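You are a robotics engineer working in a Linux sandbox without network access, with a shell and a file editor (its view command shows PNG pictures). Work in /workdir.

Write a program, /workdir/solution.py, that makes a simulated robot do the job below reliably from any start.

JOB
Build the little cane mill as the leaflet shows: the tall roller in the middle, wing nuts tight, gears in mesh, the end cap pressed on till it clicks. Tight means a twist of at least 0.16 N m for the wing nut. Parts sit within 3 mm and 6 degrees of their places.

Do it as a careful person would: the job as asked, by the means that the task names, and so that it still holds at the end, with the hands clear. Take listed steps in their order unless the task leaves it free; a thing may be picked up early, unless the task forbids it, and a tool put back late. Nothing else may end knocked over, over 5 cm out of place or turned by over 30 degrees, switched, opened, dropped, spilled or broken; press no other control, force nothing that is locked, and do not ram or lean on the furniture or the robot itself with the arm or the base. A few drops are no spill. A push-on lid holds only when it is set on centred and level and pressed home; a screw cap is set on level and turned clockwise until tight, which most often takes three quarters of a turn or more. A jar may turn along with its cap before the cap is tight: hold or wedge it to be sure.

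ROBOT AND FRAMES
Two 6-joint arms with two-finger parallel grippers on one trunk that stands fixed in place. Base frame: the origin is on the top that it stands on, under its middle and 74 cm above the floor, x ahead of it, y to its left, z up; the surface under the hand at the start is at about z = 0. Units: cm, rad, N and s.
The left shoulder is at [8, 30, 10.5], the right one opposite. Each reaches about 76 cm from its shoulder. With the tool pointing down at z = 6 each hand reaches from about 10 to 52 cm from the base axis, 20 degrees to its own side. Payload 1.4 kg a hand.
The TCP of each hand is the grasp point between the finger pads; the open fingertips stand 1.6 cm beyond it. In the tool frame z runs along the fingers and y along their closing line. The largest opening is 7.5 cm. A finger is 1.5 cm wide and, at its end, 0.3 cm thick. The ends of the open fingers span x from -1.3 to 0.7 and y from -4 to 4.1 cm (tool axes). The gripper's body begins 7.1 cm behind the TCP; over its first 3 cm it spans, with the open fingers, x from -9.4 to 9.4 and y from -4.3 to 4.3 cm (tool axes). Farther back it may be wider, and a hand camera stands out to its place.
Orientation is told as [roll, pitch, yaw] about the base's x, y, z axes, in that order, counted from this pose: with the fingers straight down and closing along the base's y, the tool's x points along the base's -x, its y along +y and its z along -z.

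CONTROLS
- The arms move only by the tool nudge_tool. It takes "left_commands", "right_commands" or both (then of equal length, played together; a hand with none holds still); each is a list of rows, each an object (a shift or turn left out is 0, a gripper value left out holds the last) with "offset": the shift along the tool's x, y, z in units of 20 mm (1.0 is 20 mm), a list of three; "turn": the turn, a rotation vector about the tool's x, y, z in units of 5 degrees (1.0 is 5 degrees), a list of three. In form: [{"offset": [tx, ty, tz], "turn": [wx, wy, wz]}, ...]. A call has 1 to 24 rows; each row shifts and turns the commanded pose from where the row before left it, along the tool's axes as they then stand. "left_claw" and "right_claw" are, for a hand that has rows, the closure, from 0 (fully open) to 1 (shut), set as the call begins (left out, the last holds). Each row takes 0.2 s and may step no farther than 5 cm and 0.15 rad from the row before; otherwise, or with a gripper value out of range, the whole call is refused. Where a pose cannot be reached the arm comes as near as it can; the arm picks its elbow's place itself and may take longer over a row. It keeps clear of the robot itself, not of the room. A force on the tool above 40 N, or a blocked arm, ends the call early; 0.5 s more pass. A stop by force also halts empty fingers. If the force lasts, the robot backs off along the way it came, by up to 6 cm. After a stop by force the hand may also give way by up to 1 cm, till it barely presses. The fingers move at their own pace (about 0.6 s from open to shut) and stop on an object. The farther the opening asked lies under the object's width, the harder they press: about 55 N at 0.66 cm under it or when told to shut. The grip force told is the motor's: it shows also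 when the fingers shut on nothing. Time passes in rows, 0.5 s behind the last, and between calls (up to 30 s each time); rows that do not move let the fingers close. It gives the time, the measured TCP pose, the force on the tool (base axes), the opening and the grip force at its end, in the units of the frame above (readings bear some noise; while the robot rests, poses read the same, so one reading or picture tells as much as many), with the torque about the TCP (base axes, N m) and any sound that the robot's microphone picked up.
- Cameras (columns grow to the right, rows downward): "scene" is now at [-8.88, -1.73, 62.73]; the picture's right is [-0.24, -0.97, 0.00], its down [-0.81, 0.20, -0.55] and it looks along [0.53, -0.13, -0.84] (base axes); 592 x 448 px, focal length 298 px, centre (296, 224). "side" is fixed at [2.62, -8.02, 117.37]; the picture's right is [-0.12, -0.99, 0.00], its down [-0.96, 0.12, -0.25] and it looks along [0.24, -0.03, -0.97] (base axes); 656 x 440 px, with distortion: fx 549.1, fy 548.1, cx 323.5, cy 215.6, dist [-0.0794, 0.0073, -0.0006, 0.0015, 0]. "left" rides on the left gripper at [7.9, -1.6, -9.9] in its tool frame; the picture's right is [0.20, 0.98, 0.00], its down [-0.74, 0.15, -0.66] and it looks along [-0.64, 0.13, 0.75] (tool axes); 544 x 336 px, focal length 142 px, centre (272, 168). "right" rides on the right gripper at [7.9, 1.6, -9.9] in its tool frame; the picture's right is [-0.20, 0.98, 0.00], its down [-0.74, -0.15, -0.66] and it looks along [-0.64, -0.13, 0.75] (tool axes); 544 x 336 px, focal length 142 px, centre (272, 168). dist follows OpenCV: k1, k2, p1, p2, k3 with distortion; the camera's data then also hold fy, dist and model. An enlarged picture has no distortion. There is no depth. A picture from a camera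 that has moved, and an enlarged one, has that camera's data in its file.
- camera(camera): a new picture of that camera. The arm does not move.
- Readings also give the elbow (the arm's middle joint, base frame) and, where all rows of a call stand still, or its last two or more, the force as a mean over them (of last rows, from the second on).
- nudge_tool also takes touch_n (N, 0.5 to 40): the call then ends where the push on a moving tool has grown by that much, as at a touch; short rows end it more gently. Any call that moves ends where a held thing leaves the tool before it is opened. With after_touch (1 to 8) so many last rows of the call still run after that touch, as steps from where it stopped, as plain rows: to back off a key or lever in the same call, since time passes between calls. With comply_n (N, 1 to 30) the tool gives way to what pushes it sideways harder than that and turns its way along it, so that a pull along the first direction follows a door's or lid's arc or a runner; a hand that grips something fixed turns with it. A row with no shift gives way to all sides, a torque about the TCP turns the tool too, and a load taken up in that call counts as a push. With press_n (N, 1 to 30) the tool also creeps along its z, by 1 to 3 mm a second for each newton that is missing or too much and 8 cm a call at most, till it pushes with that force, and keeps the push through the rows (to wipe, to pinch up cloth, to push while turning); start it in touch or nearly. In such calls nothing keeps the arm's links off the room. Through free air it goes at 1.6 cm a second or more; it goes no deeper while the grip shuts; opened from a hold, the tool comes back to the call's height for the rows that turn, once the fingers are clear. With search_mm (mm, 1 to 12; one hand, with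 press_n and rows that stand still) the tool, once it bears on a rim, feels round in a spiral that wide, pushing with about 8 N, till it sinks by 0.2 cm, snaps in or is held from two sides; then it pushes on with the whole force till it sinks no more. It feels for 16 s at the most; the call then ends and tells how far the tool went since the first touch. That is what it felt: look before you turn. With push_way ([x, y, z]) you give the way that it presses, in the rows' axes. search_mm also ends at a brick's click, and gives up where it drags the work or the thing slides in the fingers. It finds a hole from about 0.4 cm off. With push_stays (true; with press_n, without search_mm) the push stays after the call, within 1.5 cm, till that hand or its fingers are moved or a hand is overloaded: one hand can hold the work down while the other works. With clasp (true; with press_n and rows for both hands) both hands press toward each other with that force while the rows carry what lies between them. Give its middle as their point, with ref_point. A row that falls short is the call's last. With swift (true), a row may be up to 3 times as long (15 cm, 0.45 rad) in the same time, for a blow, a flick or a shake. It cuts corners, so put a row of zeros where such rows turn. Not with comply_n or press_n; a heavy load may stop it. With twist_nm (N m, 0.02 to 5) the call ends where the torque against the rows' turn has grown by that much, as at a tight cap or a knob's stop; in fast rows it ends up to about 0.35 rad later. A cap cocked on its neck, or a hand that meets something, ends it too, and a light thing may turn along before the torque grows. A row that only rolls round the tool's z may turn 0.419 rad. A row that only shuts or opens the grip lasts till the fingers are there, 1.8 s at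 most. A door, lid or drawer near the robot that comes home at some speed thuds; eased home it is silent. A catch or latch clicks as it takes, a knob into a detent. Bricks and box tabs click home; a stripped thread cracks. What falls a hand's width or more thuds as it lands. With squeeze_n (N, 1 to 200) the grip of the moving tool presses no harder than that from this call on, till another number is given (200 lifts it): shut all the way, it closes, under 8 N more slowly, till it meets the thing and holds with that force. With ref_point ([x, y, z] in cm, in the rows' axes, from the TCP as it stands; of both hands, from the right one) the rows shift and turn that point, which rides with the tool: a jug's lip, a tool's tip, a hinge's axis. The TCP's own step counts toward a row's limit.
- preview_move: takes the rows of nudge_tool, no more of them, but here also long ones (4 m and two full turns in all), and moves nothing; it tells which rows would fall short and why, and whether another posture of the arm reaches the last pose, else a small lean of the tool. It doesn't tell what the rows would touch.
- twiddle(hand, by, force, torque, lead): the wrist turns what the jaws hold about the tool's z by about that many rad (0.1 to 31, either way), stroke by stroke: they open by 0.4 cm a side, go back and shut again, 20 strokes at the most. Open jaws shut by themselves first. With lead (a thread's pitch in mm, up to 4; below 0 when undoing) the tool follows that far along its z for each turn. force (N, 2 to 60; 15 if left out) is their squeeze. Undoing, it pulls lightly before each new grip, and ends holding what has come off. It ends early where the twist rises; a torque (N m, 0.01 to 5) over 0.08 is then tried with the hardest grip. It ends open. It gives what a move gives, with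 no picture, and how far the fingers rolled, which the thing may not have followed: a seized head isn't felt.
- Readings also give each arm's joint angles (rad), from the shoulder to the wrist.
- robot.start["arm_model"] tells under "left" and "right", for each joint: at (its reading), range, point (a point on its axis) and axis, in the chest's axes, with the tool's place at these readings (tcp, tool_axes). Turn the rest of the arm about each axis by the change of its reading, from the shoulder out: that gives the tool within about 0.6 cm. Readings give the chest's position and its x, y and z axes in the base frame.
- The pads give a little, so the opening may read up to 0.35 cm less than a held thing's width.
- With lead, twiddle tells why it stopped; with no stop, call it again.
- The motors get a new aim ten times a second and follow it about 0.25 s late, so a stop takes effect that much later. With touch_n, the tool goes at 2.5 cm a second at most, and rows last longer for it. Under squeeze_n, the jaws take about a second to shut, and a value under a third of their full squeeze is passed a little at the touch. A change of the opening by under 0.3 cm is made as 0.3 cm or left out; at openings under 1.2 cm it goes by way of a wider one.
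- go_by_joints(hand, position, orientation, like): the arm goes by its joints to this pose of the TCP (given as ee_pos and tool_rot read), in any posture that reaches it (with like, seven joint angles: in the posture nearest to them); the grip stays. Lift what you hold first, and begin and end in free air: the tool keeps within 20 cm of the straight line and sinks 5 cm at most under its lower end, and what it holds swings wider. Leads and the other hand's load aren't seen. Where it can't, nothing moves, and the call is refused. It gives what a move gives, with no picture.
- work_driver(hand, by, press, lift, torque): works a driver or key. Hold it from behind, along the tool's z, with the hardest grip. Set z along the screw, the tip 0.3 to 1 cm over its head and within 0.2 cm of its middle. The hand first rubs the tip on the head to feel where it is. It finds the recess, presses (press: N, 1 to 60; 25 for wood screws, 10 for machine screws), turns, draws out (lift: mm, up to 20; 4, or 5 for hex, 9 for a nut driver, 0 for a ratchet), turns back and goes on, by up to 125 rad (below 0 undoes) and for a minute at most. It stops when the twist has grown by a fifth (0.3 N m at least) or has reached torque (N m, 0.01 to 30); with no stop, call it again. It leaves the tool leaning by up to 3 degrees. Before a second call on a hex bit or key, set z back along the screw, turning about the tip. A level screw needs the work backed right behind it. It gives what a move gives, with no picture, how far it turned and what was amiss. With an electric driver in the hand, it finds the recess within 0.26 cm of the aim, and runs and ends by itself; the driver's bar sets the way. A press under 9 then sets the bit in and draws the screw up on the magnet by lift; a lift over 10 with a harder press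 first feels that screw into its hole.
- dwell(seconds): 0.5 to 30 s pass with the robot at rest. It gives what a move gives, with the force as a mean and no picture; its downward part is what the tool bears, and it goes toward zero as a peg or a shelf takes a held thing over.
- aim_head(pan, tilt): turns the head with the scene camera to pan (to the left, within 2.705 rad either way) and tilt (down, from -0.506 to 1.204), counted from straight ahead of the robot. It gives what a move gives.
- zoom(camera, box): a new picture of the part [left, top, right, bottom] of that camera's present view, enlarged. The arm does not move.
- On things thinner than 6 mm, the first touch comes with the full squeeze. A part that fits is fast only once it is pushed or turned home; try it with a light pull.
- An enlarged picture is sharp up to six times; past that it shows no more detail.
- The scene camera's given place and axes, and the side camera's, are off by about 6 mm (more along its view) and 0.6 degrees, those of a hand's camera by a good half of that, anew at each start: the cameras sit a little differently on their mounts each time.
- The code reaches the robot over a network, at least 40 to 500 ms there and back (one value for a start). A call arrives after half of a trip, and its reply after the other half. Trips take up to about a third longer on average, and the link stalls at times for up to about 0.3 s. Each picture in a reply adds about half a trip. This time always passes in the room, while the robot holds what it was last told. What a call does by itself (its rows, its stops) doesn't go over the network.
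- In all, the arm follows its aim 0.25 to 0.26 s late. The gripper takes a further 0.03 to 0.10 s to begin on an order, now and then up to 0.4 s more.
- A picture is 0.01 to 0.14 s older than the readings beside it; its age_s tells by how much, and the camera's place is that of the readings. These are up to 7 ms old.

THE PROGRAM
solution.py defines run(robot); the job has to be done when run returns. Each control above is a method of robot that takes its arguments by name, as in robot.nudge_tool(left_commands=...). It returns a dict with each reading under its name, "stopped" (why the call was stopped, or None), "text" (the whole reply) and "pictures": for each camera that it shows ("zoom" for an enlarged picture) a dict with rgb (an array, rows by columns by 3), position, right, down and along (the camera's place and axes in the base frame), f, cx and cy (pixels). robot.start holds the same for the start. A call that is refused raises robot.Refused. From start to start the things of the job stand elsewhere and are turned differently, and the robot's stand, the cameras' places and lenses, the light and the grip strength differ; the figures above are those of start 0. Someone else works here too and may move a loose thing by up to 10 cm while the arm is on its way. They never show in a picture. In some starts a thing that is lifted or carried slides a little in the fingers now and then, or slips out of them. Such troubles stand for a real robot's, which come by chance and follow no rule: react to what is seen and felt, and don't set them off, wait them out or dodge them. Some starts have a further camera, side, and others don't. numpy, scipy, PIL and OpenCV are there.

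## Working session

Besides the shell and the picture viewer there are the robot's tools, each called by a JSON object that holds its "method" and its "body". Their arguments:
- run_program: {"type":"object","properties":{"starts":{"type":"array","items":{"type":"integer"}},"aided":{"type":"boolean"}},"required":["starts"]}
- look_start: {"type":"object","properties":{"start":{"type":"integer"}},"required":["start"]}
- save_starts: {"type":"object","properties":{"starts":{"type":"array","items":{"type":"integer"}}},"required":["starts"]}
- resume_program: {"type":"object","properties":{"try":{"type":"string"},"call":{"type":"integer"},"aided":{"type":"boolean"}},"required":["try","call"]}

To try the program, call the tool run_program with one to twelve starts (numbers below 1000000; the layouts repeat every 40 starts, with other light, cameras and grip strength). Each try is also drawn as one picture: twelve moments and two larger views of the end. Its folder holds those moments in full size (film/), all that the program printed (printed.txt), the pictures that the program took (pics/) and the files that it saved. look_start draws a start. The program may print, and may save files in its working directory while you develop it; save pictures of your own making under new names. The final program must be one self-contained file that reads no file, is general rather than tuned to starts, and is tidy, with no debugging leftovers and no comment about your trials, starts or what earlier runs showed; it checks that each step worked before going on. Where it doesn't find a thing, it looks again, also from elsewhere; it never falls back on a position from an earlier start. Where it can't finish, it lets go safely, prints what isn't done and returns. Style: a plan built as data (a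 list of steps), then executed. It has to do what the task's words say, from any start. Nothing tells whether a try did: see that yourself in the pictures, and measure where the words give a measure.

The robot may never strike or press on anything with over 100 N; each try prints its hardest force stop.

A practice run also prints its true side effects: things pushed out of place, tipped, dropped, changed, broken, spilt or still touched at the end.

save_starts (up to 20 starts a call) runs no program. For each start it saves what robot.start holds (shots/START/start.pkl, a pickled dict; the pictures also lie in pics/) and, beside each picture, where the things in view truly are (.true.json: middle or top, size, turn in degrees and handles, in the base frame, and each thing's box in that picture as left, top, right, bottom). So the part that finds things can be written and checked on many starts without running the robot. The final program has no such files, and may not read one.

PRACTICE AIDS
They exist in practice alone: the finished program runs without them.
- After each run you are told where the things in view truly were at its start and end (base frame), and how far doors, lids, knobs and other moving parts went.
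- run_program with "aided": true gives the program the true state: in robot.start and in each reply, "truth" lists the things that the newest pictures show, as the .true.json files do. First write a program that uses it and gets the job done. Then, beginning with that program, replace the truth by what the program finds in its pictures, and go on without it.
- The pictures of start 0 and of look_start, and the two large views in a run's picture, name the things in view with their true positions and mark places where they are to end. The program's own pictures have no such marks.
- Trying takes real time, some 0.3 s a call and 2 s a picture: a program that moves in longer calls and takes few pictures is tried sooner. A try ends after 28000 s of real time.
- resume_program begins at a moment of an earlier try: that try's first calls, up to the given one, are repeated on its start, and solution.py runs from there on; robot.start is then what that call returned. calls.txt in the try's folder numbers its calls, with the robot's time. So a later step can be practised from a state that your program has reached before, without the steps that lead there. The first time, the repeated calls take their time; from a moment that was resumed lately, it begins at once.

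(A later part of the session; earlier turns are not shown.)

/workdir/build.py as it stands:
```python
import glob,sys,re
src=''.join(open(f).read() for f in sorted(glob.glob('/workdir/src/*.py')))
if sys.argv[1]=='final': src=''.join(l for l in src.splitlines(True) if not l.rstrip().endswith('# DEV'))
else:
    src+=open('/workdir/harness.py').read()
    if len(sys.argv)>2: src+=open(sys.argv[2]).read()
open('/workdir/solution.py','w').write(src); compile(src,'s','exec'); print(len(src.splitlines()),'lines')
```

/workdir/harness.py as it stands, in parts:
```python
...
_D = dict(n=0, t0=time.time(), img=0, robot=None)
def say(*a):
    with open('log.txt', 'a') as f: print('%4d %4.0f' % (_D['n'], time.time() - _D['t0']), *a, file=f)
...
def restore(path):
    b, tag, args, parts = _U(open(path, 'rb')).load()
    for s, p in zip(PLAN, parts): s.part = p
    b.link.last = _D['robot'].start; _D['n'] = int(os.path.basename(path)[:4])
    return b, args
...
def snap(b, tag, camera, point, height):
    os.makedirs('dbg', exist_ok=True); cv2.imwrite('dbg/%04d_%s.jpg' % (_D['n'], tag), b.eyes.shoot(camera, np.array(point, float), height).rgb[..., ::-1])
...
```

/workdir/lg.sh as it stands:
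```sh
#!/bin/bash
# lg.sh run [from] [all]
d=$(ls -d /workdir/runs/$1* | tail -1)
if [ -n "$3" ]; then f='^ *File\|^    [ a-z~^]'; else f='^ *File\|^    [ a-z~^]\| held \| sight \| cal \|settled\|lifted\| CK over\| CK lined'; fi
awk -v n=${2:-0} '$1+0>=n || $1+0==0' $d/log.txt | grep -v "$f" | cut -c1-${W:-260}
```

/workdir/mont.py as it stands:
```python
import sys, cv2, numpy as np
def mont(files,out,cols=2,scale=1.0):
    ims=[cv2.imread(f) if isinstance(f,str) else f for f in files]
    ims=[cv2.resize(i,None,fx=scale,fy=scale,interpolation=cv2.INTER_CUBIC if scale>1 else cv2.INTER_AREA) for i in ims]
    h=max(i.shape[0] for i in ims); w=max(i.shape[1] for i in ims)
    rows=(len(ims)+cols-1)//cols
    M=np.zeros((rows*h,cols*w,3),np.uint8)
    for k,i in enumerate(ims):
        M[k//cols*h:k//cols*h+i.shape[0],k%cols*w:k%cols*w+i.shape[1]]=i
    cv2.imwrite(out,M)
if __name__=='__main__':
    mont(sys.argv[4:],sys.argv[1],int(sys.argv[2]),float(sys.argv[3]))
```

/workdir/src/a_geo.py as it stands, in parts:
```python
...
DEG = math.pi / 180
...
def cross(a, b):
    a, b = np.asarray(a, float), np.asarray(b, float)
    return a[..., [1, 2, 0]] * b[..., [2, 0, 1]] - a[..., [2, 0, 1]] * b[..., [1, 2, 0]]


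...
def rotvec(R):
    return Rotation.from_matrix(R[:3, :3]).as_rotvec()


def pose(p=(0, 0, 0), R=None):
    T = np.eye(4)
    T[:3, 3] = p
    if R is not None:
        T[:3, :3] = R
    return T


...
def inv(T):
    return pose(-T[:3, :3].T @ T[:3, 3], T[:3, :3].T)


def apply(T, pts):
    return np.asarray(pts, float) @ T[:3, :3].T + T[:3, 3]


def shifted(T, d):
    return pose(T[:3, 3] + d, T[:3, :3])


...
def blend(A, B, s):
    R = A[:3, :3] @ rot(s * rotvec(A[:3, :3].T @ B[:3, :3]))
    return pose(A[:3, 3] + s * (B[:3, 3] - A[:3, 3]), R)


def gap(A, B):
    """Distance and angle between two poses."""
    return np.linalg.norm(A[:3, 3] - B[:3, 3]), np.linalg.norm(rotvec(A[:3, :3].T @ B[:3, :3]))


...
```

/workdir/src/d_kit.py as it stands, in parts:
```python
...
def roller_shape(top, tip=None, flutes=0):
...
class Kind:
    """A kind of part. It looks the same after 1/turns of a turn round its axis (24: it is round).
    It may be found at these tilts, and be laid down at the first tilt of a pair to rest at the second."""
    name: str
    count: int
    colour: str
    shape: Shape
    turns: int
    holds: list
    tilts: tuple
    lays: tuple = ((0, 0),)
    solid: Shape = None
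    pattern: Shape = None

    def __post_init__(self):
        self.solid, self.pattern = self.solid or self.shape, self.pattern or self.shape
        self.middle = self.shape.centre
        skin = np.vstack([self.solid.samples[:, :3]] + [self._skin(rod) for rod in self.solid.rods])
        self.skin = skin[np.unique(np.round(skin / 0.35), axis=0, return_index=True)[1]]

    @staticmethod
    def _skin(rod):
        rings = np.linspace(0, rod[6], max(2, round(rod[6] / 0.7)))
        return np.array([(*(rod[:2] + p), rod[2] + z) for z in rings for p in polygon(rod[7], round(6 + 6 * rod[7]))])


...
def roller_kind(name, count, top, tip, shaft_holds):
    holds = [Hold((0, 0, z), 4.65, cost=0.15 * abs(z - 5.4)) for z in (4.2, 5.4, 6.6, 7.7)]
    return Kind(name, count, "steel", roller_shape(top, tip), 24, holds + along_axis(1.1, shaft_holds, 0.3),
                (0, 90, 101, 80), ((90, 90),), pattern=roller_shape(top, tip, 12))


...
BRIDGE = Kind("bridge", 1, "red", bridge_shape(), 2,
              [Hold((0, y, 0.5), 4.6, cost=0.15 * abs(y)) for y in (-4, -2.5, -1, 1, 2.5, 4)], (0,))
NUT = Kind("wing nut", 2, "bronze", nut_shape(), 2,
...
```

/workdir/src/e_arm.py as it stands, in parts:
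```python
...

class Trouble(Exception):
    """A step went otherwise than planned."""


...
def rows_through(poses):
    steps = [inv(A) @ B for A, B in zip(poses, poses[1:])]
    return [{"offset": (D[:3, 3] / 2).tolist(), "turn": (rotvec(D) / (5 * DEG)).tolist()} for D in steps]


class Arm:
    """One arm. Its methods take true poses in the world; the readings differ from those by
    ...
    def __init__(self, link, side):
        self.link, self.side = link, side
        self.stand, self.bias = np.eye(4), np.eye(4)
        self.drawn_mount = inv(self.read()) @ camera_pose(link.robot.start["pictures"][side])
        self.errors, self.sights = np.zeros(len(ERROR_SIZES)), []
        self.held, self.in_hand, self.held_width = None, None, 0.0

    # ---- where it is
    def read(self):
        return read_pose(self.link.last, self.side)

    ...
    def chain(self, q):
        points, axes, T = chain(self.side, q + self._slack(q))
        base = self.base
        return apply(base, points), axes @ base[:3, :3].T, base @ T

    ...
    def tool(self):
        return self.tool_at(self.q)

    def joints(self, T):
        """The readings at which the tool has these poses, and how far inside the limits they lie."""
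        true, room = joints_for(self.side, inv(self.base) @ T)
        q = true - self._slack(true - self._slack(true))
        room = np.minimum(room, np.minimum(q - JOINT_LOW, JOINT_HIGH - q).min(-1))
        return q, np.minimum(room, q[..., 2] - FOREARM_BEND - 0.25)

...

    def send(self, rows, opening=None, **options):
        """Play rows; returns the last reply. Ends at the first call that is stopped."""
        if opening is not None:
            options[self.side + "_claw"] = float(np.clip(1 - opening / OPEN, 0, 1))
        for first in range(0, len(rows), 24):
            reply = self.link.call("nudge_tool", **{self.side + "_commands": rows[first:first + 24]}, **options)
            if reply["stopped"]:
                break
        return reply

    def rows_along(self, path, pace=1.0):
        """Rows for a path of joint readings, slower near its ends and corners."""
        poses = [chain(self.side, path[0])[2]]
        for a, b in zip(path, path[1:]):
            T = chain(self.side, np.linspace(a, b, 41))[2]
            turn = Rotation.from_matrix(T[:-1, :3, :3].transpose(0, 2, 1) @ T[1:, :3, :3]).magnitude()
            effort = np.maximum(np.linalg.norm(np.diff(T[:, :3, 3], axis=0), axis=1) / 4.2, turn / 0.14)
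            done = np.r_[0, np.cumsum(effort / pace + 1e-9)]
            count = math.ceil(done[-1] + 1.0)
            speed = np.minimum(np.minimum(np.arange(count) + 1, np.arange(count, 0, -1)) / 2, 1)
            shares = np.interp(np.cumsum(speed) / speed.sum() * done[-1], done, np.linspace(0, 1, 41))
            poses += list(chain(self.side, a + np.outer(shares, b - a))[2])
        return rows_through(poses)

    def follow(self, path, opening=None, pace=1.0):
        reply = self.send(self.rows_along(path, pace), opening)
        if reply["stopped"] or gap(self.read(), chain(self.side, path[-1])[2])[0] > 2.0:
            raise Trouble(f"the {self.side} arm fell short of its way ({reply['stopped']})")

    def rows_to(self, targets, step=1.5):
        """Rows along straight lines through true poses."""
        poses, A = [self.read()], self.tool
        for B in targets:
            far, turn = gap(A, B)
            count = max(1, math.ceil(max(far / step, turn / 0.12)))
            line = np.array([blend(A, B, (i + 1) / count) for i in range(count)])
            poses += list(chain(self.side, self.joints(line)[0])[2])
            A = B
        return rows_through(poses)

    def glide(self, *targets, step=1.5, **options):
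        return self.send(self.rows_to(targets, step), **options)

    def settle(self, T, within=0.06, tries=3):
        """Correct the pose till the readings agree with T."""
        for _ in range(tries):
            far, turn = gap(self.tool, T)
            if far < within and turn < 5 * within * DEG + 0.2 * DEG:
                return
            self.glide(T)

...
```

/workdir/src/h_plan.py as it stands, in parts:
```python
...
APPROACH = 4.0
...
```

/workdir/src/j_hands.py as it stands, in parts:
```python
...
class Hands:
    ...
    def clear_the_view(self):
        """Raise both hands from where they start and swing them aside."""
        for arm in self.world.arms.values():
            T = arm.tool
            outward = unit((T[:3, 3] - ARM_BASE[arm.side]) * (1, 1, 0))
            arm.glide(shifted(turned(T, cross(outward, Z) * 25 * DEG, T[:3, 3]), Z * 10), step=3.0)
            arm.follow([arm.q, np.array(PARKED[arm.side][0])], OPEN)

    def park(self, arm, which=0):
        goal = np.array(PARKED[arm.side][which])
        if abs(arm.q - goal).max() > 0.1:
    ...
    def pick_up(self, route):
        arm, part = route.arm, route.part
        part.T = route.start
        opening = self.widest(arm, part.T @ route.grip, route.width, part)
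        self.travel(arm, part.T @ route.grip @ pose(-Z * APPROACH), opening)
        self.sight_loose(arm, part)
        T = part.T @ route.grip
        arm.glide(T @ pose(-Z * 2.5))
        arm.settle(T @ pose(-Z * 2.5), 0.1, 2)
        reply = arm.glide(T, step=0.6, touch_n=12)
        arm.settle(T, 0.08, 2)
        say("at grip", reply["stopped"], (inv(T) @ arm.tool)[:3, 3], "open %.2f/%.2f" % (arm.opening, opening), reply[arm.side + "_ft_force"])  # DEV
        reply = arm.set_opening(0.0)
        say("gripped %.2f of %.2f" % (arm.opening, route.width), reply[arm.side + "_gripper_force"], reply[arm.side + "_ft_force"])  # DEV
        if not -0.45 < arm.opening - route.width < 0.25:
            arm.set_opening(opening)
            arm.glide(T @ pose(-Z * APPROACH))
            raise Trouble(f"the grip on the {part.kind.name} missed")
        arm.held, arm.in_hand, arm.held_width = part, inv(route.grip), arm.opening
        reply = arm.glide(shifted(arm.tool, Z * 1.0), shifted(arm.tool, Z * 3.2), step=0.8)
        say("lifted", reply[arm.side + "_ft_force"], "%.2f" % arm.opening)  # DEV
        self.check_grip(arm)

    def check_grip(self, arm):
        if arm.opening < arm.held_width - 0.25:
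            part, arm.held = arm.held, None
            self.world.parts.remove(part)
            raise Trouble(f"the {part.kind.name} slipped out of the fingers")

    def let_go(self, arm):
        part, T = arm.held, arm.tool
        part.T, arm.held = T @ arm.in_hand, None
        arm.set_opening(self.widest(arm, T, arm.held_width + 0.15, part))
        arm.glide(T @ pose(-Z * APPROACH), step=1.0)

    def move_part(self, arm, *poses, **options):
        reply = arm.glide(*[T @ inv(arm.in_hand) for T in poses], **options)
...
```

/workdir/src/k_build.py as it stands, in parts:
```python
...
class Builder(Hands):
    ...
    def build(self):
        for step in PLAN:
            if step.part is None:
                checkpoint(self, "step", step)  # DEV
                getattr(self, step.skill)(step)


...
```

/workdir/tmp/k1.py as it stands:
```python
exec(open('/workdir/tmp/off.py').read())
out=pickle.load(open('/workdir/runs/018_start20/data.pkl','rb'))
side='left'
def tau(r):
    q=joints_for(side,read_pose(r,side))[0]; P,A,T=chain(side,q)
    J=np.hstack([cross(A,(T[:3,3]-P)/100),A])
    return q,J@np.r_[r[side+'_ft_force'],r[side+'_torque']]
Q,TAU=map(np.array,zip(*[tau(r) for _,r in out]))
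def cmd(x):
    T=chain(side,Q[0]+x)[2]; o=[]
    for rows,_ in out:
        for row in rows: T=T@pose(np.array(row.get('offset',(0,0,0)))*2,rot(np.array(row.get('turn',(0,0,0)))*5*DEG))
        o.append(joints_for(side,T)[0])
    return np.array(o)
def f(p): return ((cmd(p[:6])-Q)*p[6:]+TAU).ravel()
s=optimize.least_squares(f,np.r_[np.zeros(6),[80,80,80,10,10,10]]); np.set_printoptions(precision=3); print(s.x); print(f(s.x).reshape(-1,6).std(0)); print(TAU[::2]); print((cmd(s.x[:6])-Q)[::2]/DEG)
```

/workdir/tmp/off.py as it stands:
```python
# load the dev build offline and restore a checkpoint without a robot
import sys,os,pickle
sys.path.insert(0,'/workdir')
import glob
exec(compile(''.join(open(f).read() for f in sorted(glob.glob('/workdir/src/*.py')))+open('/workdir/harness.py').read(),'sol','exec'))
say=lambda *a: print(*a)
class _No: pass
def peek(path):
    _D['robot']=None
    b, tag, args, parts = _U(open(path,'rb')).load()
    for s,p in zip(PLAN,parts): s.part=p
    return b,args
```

```bash
cd /workdir && cat >> tmp/k1.py <<'EOF'
print('----')
E=(cmd(np.zeros(6))-Q)
for j in range(6):
    A=np.column_stack([E[:,j],np.ones(len(E))]); c=np.linalg.lstsq(A,TAU[:,j],rcond=None)[0]; print(j,c,(A@c-TAU[:,j]).std())
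print(np.hstack([E/DEG,TAU]))
EOF
python tmp/k1.py | sed -n '/----/,$p'
```

```text
----
0 [20.378  0.072] 0.16139389503393076
1 [-80.508   1.871] 0.5821147712017262
2 [-80.306   1.227] 0.5690005046388449
3 [-7.623  0.406] 0.3365107332846807
4 [-9.485  0.003] 0.0727450181951119
5 [-2.293 -0.01 ] 0.04164195547433114
[[-0.    -0.     0.     0.    -0.     0.     0.032 -0.     0.432  0.226  0.036 -0.019]
 [-0.142 -0.43  -0.217 -0.581 -0.496 -0.075 -0.002  3.107  0.919  0.096  0.25  -0.136]
 [-0.128 -0.531 -0.02  -1.763 -0.682 -0.004  0.198  3.022  2.224  0.817  0.125 -0.042]
 [ 0.055 -0.358 -0.284 -2.068 -0.565  0.084  0.114  3.002  2.305  0.865  0.138 -0.039]
 [-0.002 -0.48  -0.369 -2.862 -0.572  0.114  0.208  2.228  1.95   0.781  0.054  0.026]
 [-0.11  -0.47  -0.532 -2.796 -0.776  0.002 -0.228  2.576  2.055  0.789  0.254 -0.028]
 [-0.15  -0.333 -0.632 -2.777 -0.75  -0.007  0.088  2.04   1.91   0.776  0.076 -0.007]
 [-0.142 -0.298 -0.743 -2.653 -0.683  0.01   0.1    2.48   2.132  0.805  0.104  0.002]
 [-0.175 -0.175 -0.697 -2.867 -0.772 -0.02  -0.017  2.615  2.362  0.913  0.134  0.005]
 [-0.209 -0.136 -0.588 -3.204 -1.03  -0.064 -0.009  2.123  1.489  0.473  0.193 -0.07 ]
 [ 0.075  0.027 -0.721 -2.787 -0.328 -0.164  0.066  1.791  2.246  1.062  0.053  0.018]
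 [ 0.239 -0.129 -0.206 -3.567  0.048 -0.314  0.489  1.443  1.462  0.636 -0.152  0.058]
 [-0.095 -0.175 -0.454 -2.995 -0.745  0.013  0.093  2.28   2.549  1.141  0.11   0.027]
 [-0.051 -0.378 -0.113 -3.931 -0.614 -0.24  -0.098  1.439  0.551  0.042  0.169 -0.014]
 [ 0.051  0.235 -0.859 -2.6   -0.542 -0.002 -0.233  2.014  2.684  1.279  0.144 -0.01 ]
 [-0.118  0.23  -0.545 -3.211 -0.952  0.038 -0.03   1.956  2.5    1.173  0.111  0.012]
 [ 0.055  0.154 -0.592 -3.355 -0.603 -0.149  0.03   2.041  2.252  0.982  0.099  0.016]
 [ 0.103  0.252 -0.571 -3.584 -0.253 -0.336  0.057  1.478  1.39   0.591  0.065  0.029]
 [ 0.025 -0.118 -0.734 -2.915 -0.679  0.044  0.371  2.551  2.721  1.168 -0.036  0.046]
 [-0.028 -0.078 -0.719 -2.587 -1.081 -0.146  0.194  1.787  1.115  0.275  0.106 -0.042]
 [ 0.241 -0.143 -0.343 -3.519 -0.428  0.233 -0.094  2.002  2.438  1.161  0.099 -0.003]]
```

```bash
cd /workdir && python - <<'EOF'
p='/workdir/src/e_arm.py'; s=open(p).read()
s=s.replace("""

class Trouble(Exception):""","""STIFFNESS = np.array([300.0, 350.0, 220.0, 17.0, 10.0, 10.0])


class Trouble(Exception):""",1)
s=s.replace("""        self.held, self.in_hand, self.held_width = None, None, 0.0
""","""        self.held, self.in_hand, self.held_width, self.burden = None, None, 0.0, 0.0
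""")
s=s.replace("""    def send(self, rows,""","""    def aim(self, q):
        \"\"\"The poses to command for these readings: the joints give way under a held part's weight.\"\"\"
        points, axes, T = chain(self.side, q)
        if not self.burden:
            return T
        centre = T[..., :3, :] @ np.r_[apply(self.in_hand, self.held.kind.centre), 1.0]
        torques = (cross((centre[..., None, :] - points) / 100, -Z * self.burden) * axes).sum(-1)
        return chain(self.side, q - torques / STIFFNESS)[2]

    def bear(self, weight):
        \"\"\"Take over so much of the held part's weight, without moving.\"\"\"
        before, self.burden = self.aim(self.q), weight
        after = self.aim(self.q)
        if gap(before, after)[0] > 0.15:
            self.send(rows_through([before, blend(before, after, 0.5), after]))

    def send(self, rows,""")
s=s.replace("poses = [chain(self.side, path[0])[2]]","poses = [self.aim(path[0])]")
s=s.replace("poses += list(chain(self.side, a + np.outer(shares, b - a))[2])","poses += list(self.aim(a + np.outer(shares, b - a)))")
s=s.replace("poses, A = [self.read()], self.tool","poses, A = [self.aim(self.q)], self.tool")
s=s.replace("poses += list(chain(self.side, self.joints(line)[0])[2])","poses += list(self.aim(self.joints(line)[0]))")
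s=s.replace("chain(self.side, path[-1])[2])[0] > 2.0","chain(self.side, path[-1])[2])[0] > 2.5")
open(p,'w').write(s)

p='/workdir/src/d_kit.py'; s=open(p).read()
s=s.replace("""    pattern: Shape = None

""","""    pattern: Shape = None
    weight: float = 0.0
    centre: tuple = (0, 0, 0.5)

""")
s=s.replace("pattern=roller_shape(top, tip, 12))","pattern=roller_shape(top, tip, 12), weight=4.7, centre=(0, 0, 5.4))")
s=s.replace("""for y in (-4, -2.5, -1, 1, 2.5, 4)], (0,))""","""for y in (-4, -2.5, -1, 1, 2.5, 4)], (0,), weight=3.0)""")
open(p,'w').write(s)

p='/workdir/src/j_hands.py'; s=open(p).read()
s=s.replace("""        reply = arm.glide(shifted(arm.tool, Z * 1.0), shifted(arm.tool, Z * 3.2), step=0.8)
        say("lifted", reply[arm.side + "_ft_force"], "%.2f" % arm.opening)  # DEV
""","""        T = arm.tool
        arm.bear(part.kind.weight)
        for height in (1.0, 3.2):
            reply = arm.glide(shifted(T, Z * height), step=0.8)
            say("lifted", reply[arm.side + "_ft_force"], "%.2f" % arm.opening, arm.tool[:3, 3] - T[:3, 3], (arm.q - arm.joints(shifted(T, Z * height))[0]) / DEG)  # DEV
        arm.settle(shifted(T, Z * 3.2), 0.3, 2)
""")
s=s.replace("""            part, arm.held = arm.held, None
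            self.world""","""            part, arm.held, arm.burden = arm.held, None, 0.0
            self.world""")
s=s.replace("""        part, T = arm.held, arm.tool
        part.T, arm.held""","""        arm.bear(0.0)
        part, T = arm.held, arm.tool
        part.T, arm.held""")
s=s.replace("""        arm.glide(T @ pose(-Z * APPROACH), step=1.0)

""","""        say("opened", (inv(T) @ arm.tool)[:3, 3], rotvec(inv(T) @ arm.tool) / DEG)  # DEV
        arm.glide(T @ pose(-Z * APPROACH), step=1.0)

""")
open(p,'w').write(s)
EOF
cat > exp/x.py <<'EOF'
Arm.burden = 0.0
def experiment(robot):
    b, args = restore('/workdir/runs/016_start20/ck/0186.pkl')
    b.build()
EOF
python build.py dev exp/x.py
```

```text
2176 lines
```

{"method": "resume_program", "body": {"try": "016_start20", "call": 186, "aided": true}}

```text
start 20: the program ran to its end; ended at 287 s after 32 calls; force stops 0; side effects: mill roller1 is still touched; picture: runs/019_start20/film.png
truly, at the start (base frame, cm): bronze bush middle [32.7, 28.1, 2.4], turned -125.0 degrees; side roller middle [49.1, 31.4, 7.1], turned -27.0 degrees; iron gear middle [46.1, -37.2, 2.4], turned -40.0 degrees; bronze bush middle [22.7, 15.7, 2.4], turned 103.0 degrees; king roller middle [46.5, 8.0, 8.9], turned -90.0 degrees; iron gear middle [49.1, -50.8, 2.4], turned 175.0 degrees; bronze bush middle [22.8, 24.3, 2.4], turned -6.0 degrees; side roller middle [46.5, 17.0, 7.2], turned -90.0 degrees; iron gear middle [33.9, -55.4, 2.4], turned -62.0 degrees; spacer tube middle [27.0, 16.0, 5.0], turned -90.0 degrees; spacer tube middle [27.0, 8.0, 5.0], turned -90.0 degrees; bridge plate middle [47.5, -12.0, 2.5], turned -90.0 degrees; mill crank middle [32.9, -37.8, 4.7], turned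 100.0 degrees; wing nut middle [17.1, -27.1, 1.1], turned -118.0 degrees; wing nut middle [25.2, -57.4, 1.1], turned 36.0 degrees; end cap middle [17.3, -47.3, 0.8], turned 128.0 degrees
truly, at the end (base frame, cm): bronze bush middle [32.6, -12.0, 3.6], turned 160.0 degrees; side roller middle [49.1, 31.4, 7.1], turned -27.0 degrees; iron gear middle [46.1, -37.2, 2.4], turned -40.0 degrees; bronze bush middle [32.6, -17.0, 3.5], turned 87.0 degrees; king roller middle [34.4, -12.8, 11.1], turned -110.0 degrees; iron gear middle [49.1, -50.8, 2.4], turned 175.0 degrees; bronze bush middle [32.6, -7.0, 3.5], turned -81.0 degrees; side roller middle [46.5, 17.0, 7.2], turned -90.0 degrees; iron gear middle [33.9, -55.4, 2.4], turned -62.0 degrees; spacer tube middle [27.0, 16.0, 5.0], turned -90.0 degrees; spacer tube middle [27.0, 8.0, 5.0], turned -90.0 degrees; bridge plate middle [47.5, -12.0, 2.5], turned -90.0 degrees; mill crank middle [32.9, -37.8, 4.7], turned 100.0 degrees; wing nut middle [17.1, -27.1, 1.1], turned -118.0 degrees; wing nut middle [25.2, -57.4, 1.1], turned 36.0 degrees; end cap middle [17.3, -47.3, 0.8], turned 128.0 degrees
```

```bash
cd /workdir && ./lg.sh 019 0 all
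```

```text
 186    0 CK step tall roller
 186    2 route tall roller left 0.6 [14.   19.98  7.66] w 4.7 lean 60 [0.   0.37 5.16]
 190    9 sight king roller [0.54 0.   0.4 ] [311, 0, 125] part [-0.02  0.01 -0.  ] tool [ 0.17 -0.11  0.  ]
 196   13 at grip None [0.07 0.06 0.08] open 6.44/6.40 [-1.1, 0.5, 0.0]
 197   18 gripped 4.62 of 4.65 52.0 [0.8, -0.5, -0.8]
 199   25 lifted [0.2, 0.0, -5.8] 4.62 [-0.03 -0.01  0.85] [-0.07  0.14  0.27 -0.45 -0.09  0.06]
 200   28 lifted [0.6, 0.3, -6.7] 4.62 [-0.06  0.03  3.25] [-0.03 -0.13 -0.13  0.45 -0.06 -0.02]
 203   30 held king roller [0.58 0.   0.  ] [156, 0, 0] all 0.58 grip [-0.06  0.03 -0.08] 0.1 tool [0. 0. 0.] 0.0 sd [0.25 0.25 0.25]
 205   36 CK over tall roller
 209   39 held king roller [0.56 0.43 0.   0.  ] [125, 187, 0, 0] all 0.48 grip [ 0.08 -0.06 -0.25] 1.3 tool [-0.24 -0.26 -0.2 ] 0.8 sd [0.01 0.01 0.  ]
 209   39   off [-0.42  0.25  0.7 ] [-0.39 -0.19 -0.  ]
 210   41   settled [-0.01 -0.06  0.07]
 214   44 held king roller [0.57 0.46 0.   0.  ] [125, 187, 0, 0] all 0.50 grip [ 0.01 -0.01 -0.03] 0.2 tool [ 0.05  0.05 -0.02] 0.2 sd [0.01 0.01 0.  ]
 214   44   off [ 0.04 -0.07  0.36] [-0.47  0.12  0.  ]
 214   44 CK lined tall roller
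 215   51 lowered  [-0.11 -0.85  1.03] [-3.4, 5.1, 4.1]
 216   56   sunk  [-0.11 -1.57  0.85] [-4.5, 5.4, 9.0]
 217   61   sunk  [-0.05 -1.99  0.76] [-7.3, 7.9, 13.4]
 218  136   felt the left tool went since the first touch: [-0.03, 0.14, -0.12] [-0.36 -1.71  0.79] [0.7, -1.9, 3.8]
 218  136 Traceback (most recent call last):
<run_path>.Trouble: the tall roller doesn't go in

 218  136 END
```

```bash
cd /workdir && python - <<'EOF'
import cv2,glob,numpy as np
a=cv2.imread('runs/019_start20/dbg/0214_held.jpg')[:336,:1088]
f=sorted(glob.glob('runs/019_start20/film/*.png')); print(f[-3:])
cv2.imwrite('tmp/a.png',cv2.resize(a,None,fx=1.5,fy=1.5,interpolation=cv2.INTER_CUBIC))
EOF
```

```text
['runs/019_start20/film/09_287s.png', 'runs/019_start20/film/10_287s.png', 'runs/019_start20/film/11_287s.png']
```

View /workdir/tmp/a.png

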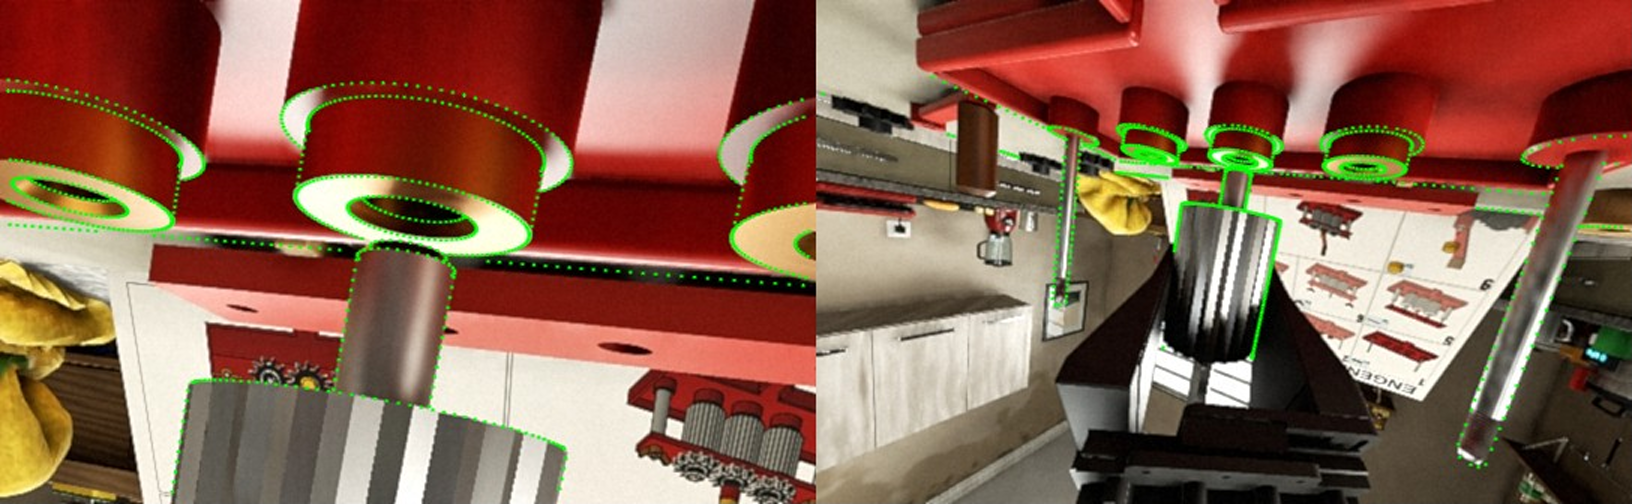

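View /workdir/runs/019_start20/film.png

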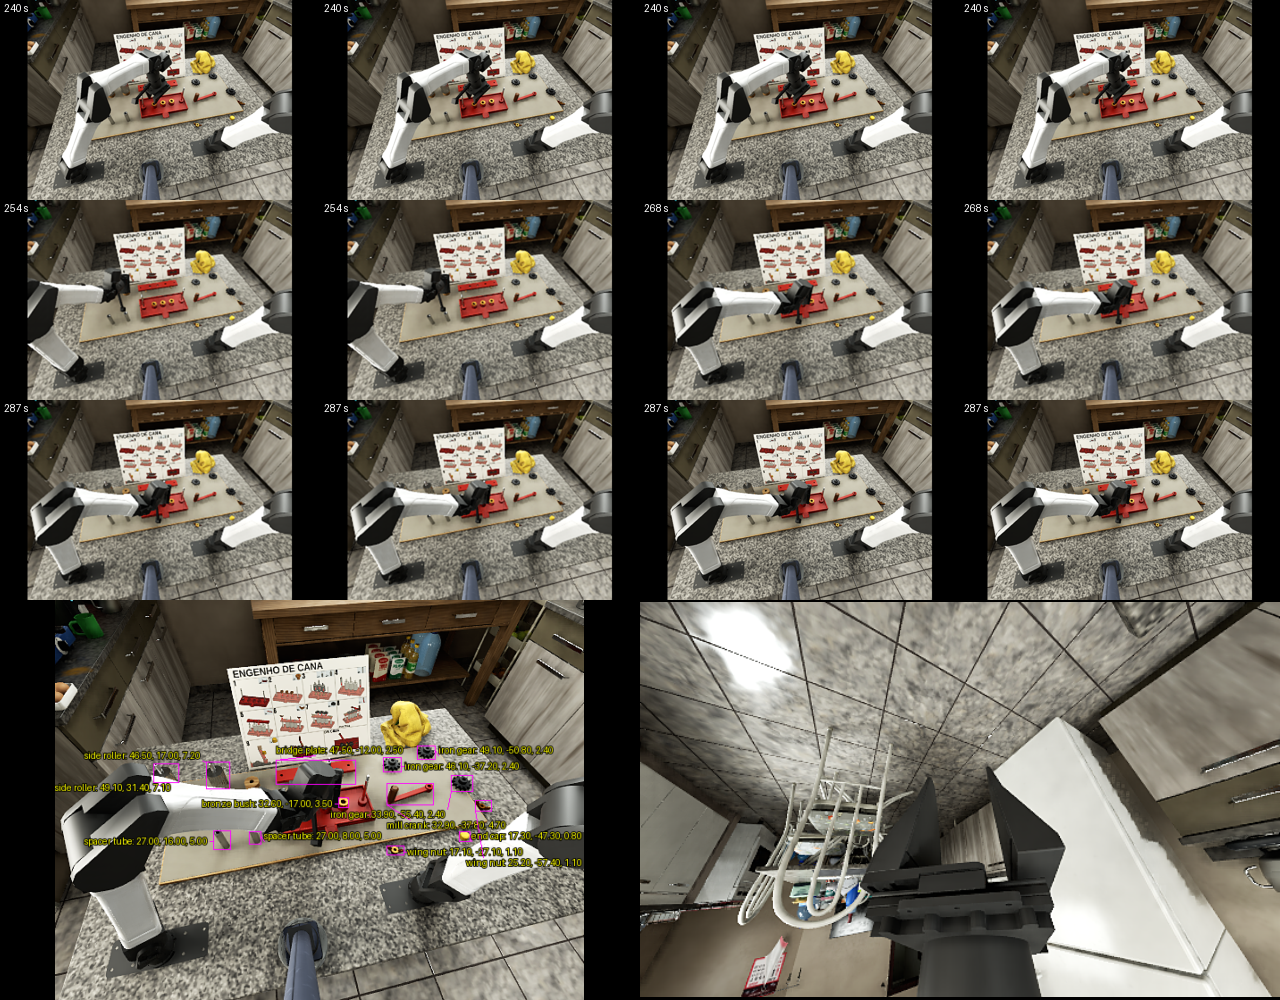

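```bash
cd /workdir && cat > exp/x.py <<'EOF'
def experiment(robot):
    b, (step, side, seat) = restore('/workdir/runs/019_start20/ck/0214.pkl')
    arm = b.world.arms[side]; T0 = arm.tool
    for k in range(8):
        r = arm.glide(shifted(arm.tool, -Z * 0.3))
        P = arm.tool @ arm.in_hand
        snap(b, 's', side, (0, 0, 3.8), 5)
        say(P[:3, 3] - seat[:3, 3], rotvec(arm.tool @ inv(T0)) / DEG, r[side + '_ft_force'], [(t['name'], t['centre'], t['tilt']) for t in _D['truth'] if 'king' in t['name']])
EOF
python build.py dev exp/x.py
```

```text
2180 lines
```

{"method": "resume_program", "body": {"try": "019_start20", "call": 214, "aided": true}}

```text
start 20: the program ran to its end; ended at 272 s after 16 calls; force stops 0; side effects: mill roller1 is still touched; picture: runs/020_start20/film.png
truly, at the start (base frame, cm): bronze bush middle [32.7, 28.1, 2.4], turned -125.0 degrees; side roller middle [49.1, 31.4, 7.1], turned -27.0 degrees; iron gear middle [46.1, -37.2, 2.4], turned -40.0 degrees; bronze bush middle [22.7, 15.7, 2.4], turned 103.0 degrees; king roller middle [46.5, 8.0, 8.9], turned -90.0 degrees; iron gear middle [49.1, -50.8, 2.4], turned 175.0 degrees; bronze bush middle [22.8, 24.3, 2.4], turned -6.0 degrees; side roller middle [46.5, 17.0, 7.2], turned -90.0 degrees; iron gear middle [33.9, -55.4, 2.4], turned -62.0 degrees; spacer tube middle [27.0, 16.0, 5.0], turned -90.0 degrees; spacer tube middle [27.0, 8.0, 5.0], turned -90.0 degrees; bridge plate middle [47.5, -12.0, 2.5], turned -90.0 degrees; mill crank middle [32.9, -37.8, 4.7], turned 100.0 degrees; wing nut middle [17.1, -27.1, 1.1], turned -118.0 degrees; wing nut middle [25.2, -57.4, 1.1], turned 36.0 degrees; end cap middle [17.3, -47.3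, 0.8], turned 128.0 degrees
truly, at the end (base frame, cm): bronze bush middle [32.5, -12.1, 3.5], turned 173.0 degrees; side roller middle [49.1, 31.4, 7.1], turned -27.0 degrees; iron gear middle [46.1, -37.2, 2.4], turned -40.0 degrees; bronze bush middle [32.5, -17.0, 3.5], turned 87.0 degrees; king roller middle [33.5, -12.5, 11.3], turned -105.0 degrees; iron gear middle [49.1, -50.8, 2.4], turned 175.0 degrees; bronze bush middle [32.5, -7.0, 3.5], turned -81.0 degrees; side roller middle [46.5, 17.0, 7.2], turned -90.0 degrees; iron gear middle [33.9, -55.4, 2.4], turned -62.0 degrees; spacer tube middle [27.0, 16.0, 5.0], turned -90.0 degrees; spacer tube middle [27.0, 8.0, 5.0], turned -90.0 degrees; bridge plate middle [47.5, -12.0, 2.5], turned -90.0 degrees; mill crank middle [32.9, -37.8, 4.7], turned 100.0 degrees; wing nut middle [17.1, -27.1, 1.1], turned -118.0 degrees; wing nut middle [25.2, -57.4, 1.1], turned 36.0 degrees; end cap middle [17.3, -47.3, 0.8], turned 128.0 degrees
```

```bash
cd /workdir && ./lg.sh 020 0 all; python mont.py tmp/a.png 4 0.8 runs/020_start20/dbg/*_s.jpg
```

```text
 216    1 [0.07 0.07 2.03] [-0.  0.  0.] [-0.1, -0.8, -3.7] [('king roller', [32.7, -12.0, 12.2], 0)]
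 218    4 [0.15 0.02 1.89] [-0.24 -0.09 -0.01] [-1.6, 0.8, -0.4] [('king roller', [32.8, -12.1, 12.0], 1)]
 220    8 [ 0.2  -0.04  1.83] [-0.47 -0.45  0.17] [-2.8, 3.2, 2.5] [('king roller', [32.9, -12.1, 12.0], 1)]
 222   12 [ 0.29 -0.17  1.77] [-0.74 -0.71  0.08] [-2.6, 3.1, 2.3] [('king roller', [33.0, -12.2, 12.0], 2)]
 224   16 [ 0.5  -0.32  1.75] [-1.16 -1.3   0.21] [-3.3, 3.0, 2.3] [('king roller', [33.2, -12.3, 12.0], 4)]
 226   21 [ 0.71 -0.46  1.73] [-1.62 -1.78  0.61] [-1.9, 2.5, 3.0] [('king roller', [33.5, -12.5, 12.0], 7)]
 228   25 [ 0.69 -0.44  1.16] [-1.37 -1.55  0.46] [1.9, -3.5, 0.6] [('king roller', [33.5, -12.5, 11.3], 9)]
 230   29 [ 0.71 -0.52  1.08] [-1.73 -1.87  0.56] [-0.7, -1.6, 3.6] [('king roller', [33.5, -12.5, 11.3], 9)]
 230   29 END
```

View /workdir/tmp/a.png

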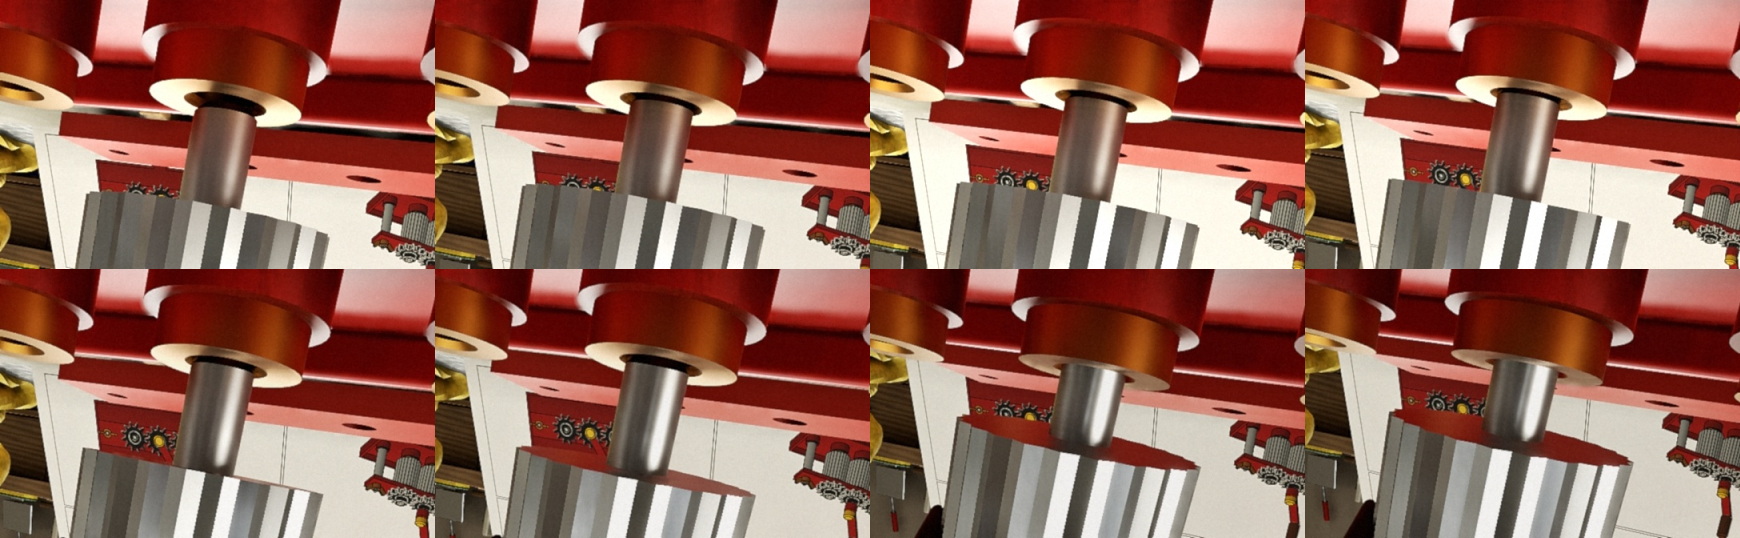

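```bash
cd /workdir
cat > exp/x.py <<'EOF'
def experiment(robot):
    b, (step, side, seat) = restore('/workdir/runs/019_start20/ck/0214.pkl')
    arm = b.world.arms[side]; T0 = arm.tool; sent = [arm.aim(arm.q)]
    def go(*pairs):
        poses = [sent[0]]
        for T, F in pairs:
            arm.burden = 4.7 - F + 1e-6; poses.append(arm.aim(arm.joints(T)[0]))
        sent[0] = poses[-1]
        r = arm.send(rows_through(poses))
        P = arm.tool @ arm.in_hand
        snap(b, 's', side, (0, 0, 3.8), 5)
        say(pairs[-1][1], P[:3, 3] - seat[:3, 3], rotvec(arm.tool @ inv(T0)) / DEG, r[side + '_ft_force'], [(t['name'], t['centre'], t['tilt']) for t in _D['truth'] if 'king' in t['name']])
    go((shifted(T0, -Z * .3), 0), (shifted(T0, -Z * .5), 0))
    for F in (2, 4, 6, 8):
        T = shifted(T0, Z * (arm.tool[2, 3] - T0[2, 3])); go((T, F))
    for F in (4, 4, 4):
        T = shifted(T0, Z * (arm.tool[2, 3] - T0[2, 3] - .2)); go((T, F))
EOF
python build.py dev exp/x.py
```

```text
2189 lines
```

{"method": "resume_program", "body": {"try": "019_start20", "call": 214, "aided": true}}

```text
start 20: the program ran to its end; ended at 272 s after 16 calls; force stops 0; side effects: mill roller1 is still touched; picture: runs/021_start20/film.png
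truly, at the start (base frame, cm): bronze bush middle [32.7, 28.1, 2.4], turned -125.0 degrees; side roller middle [49.1, 31.4, 7.1], turned -27.0 degrees; iron gear middle [46.1, -37.2, 2.4], turned -40.0 degrees; bronze bush middle [22.7, 15.7, 2.4], turned 103.0 degrees; king roller middle [46.5, 8.0, 8.9], turned -90.0 degrees; iron gear middle [49.1, -50.8, 2.4], turned 175.0 degrees; bronze bush middle [22.8, 24.3, 2.4], turned -6.0 degrees; side roller middle [46.5, 17.0, 7.2], turned -90.0 degrees; iron gear middle [33.9, -55.4, 2.4], turned -62.0 degrees; spacer tube middle [27.0, 16.0, 5.0], turned -90.0 degrees; spacer tube middle [27.0, 8.0, 5.0], turned -90.0 degrees; bridge plate middle [47.5, -12.0, 2.5], turned -90.0 degrees; mill crank middle [32.9, -37.8, 4.7], turned 100.0 degrees; wing nut middle [17.1, -27.1, 1.1], turned -118.0 degrees; wing nut middle [25.2, -57.4, 1.1], turned 36.0 degrees; end cap middle [17.3, -47.3, 0.8], turned 128.0 degrees
truly, at the end (base frame, cm): bronze bush middle [32.5, -12.0, 3.5], turned 164.0 degrees; side roller middle [49.1, 31.4, 7.1], turned -27.0 degrees; iron gear middle [46.1, -37.2, 2.4], turned -40.0 degrees; bronze bush middle [32.5, -17.0, 3.5], turned 87.0 degrees; king roller middle [32.7, -12.1, 10.2], turned -106.0 degrees; iron gear middle [49.1, -50.8, 2.4], turned 175.0 degrees; bronze bush middle [32.5, -7.0, 3.5], turned -81.0 degrees; side roller middle [46.5, 17.0, 7.2], turned -90.0 degrees; iron gear middle [33.9, -55.4, 2.4], turned -62.0 degrees; spacer tube middle [27.0, 16.0, 5.0], turned -90.0 degrees; spacer tube middle [27.0, 8.0, 5.0], turned -90.0 degrees; bridge plate middle [47.5, -12.0, 2.5], turned -90.0 degrees; mill crank middle [32.9, -37.8, 4.7], turned 100.0 degrees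; wing nut middle [17.1, -27.1, 1.1], turned -118.0 degrees; wing nut middle [25.2, -57.4, 1.1], turned 36.0 degrees; end cap middle [17.3, -47.3, 0.8], turned 128.0 degrees
```

```bash
cd /workdir && ./lg.sh 021 0 all
```

```text
 216    3 0 [0.07 0.06 1.94] [0. 0. 0.] [-0.4, -0.5, -3.5] [('king roller', [32.7, -12.0, 12.1], 0)]
 218    6 2 [-0.23  0.21  1.61] [ 0.75  0.75 -0.95] [0.0, -0.8, -3.9] [('king roller', [32.5, -11.9, 11.6], 0)]
 220   11 4 [-0.37  0.2   0.95] [ 0.77  1.18 -0.94] [-0.5, 3.6, -5.2] [('king roller', [32.5, -11.9, 11.0], 1)]
 222   16 6 [-0.44  0.24  0.19] [ 0.73  1.38 -0.95] [1.9, -4.9, -1.9] [('king roller', [32.5, -11.9, 10.2], 1)]
 224   21 8 [-0.28  0.21 -0.12] [ 0.72  0.91 -1.2 ] [-1.4, 1.4, 8.0] [('king roller', [32.6, -12.0, 10.2], 0)]
 226   26 4 [ 0.01  0.06 -0.07] [ 0.3  -0.27 -0.47] [-5.3, 4.2, 7.5] [('king roller', [32.7, -12.1, 10.2], 1)]
 228   30 4 [ 0.01  0.06 -0.05] [ 0.3  -0.27 -0.47] [-3.4, 5.0, 6.5] [('king roller', [32.7, -12.1, 10.2], 1)]
 230   35 4 [ 0.01  0.05 -0.05] [ 0.3  -0.27 -0.47] [-5.4, 5.2, 6.1] [('king roller', [32.7, -12.1, 10.2], 1)]
 230   35 END
```

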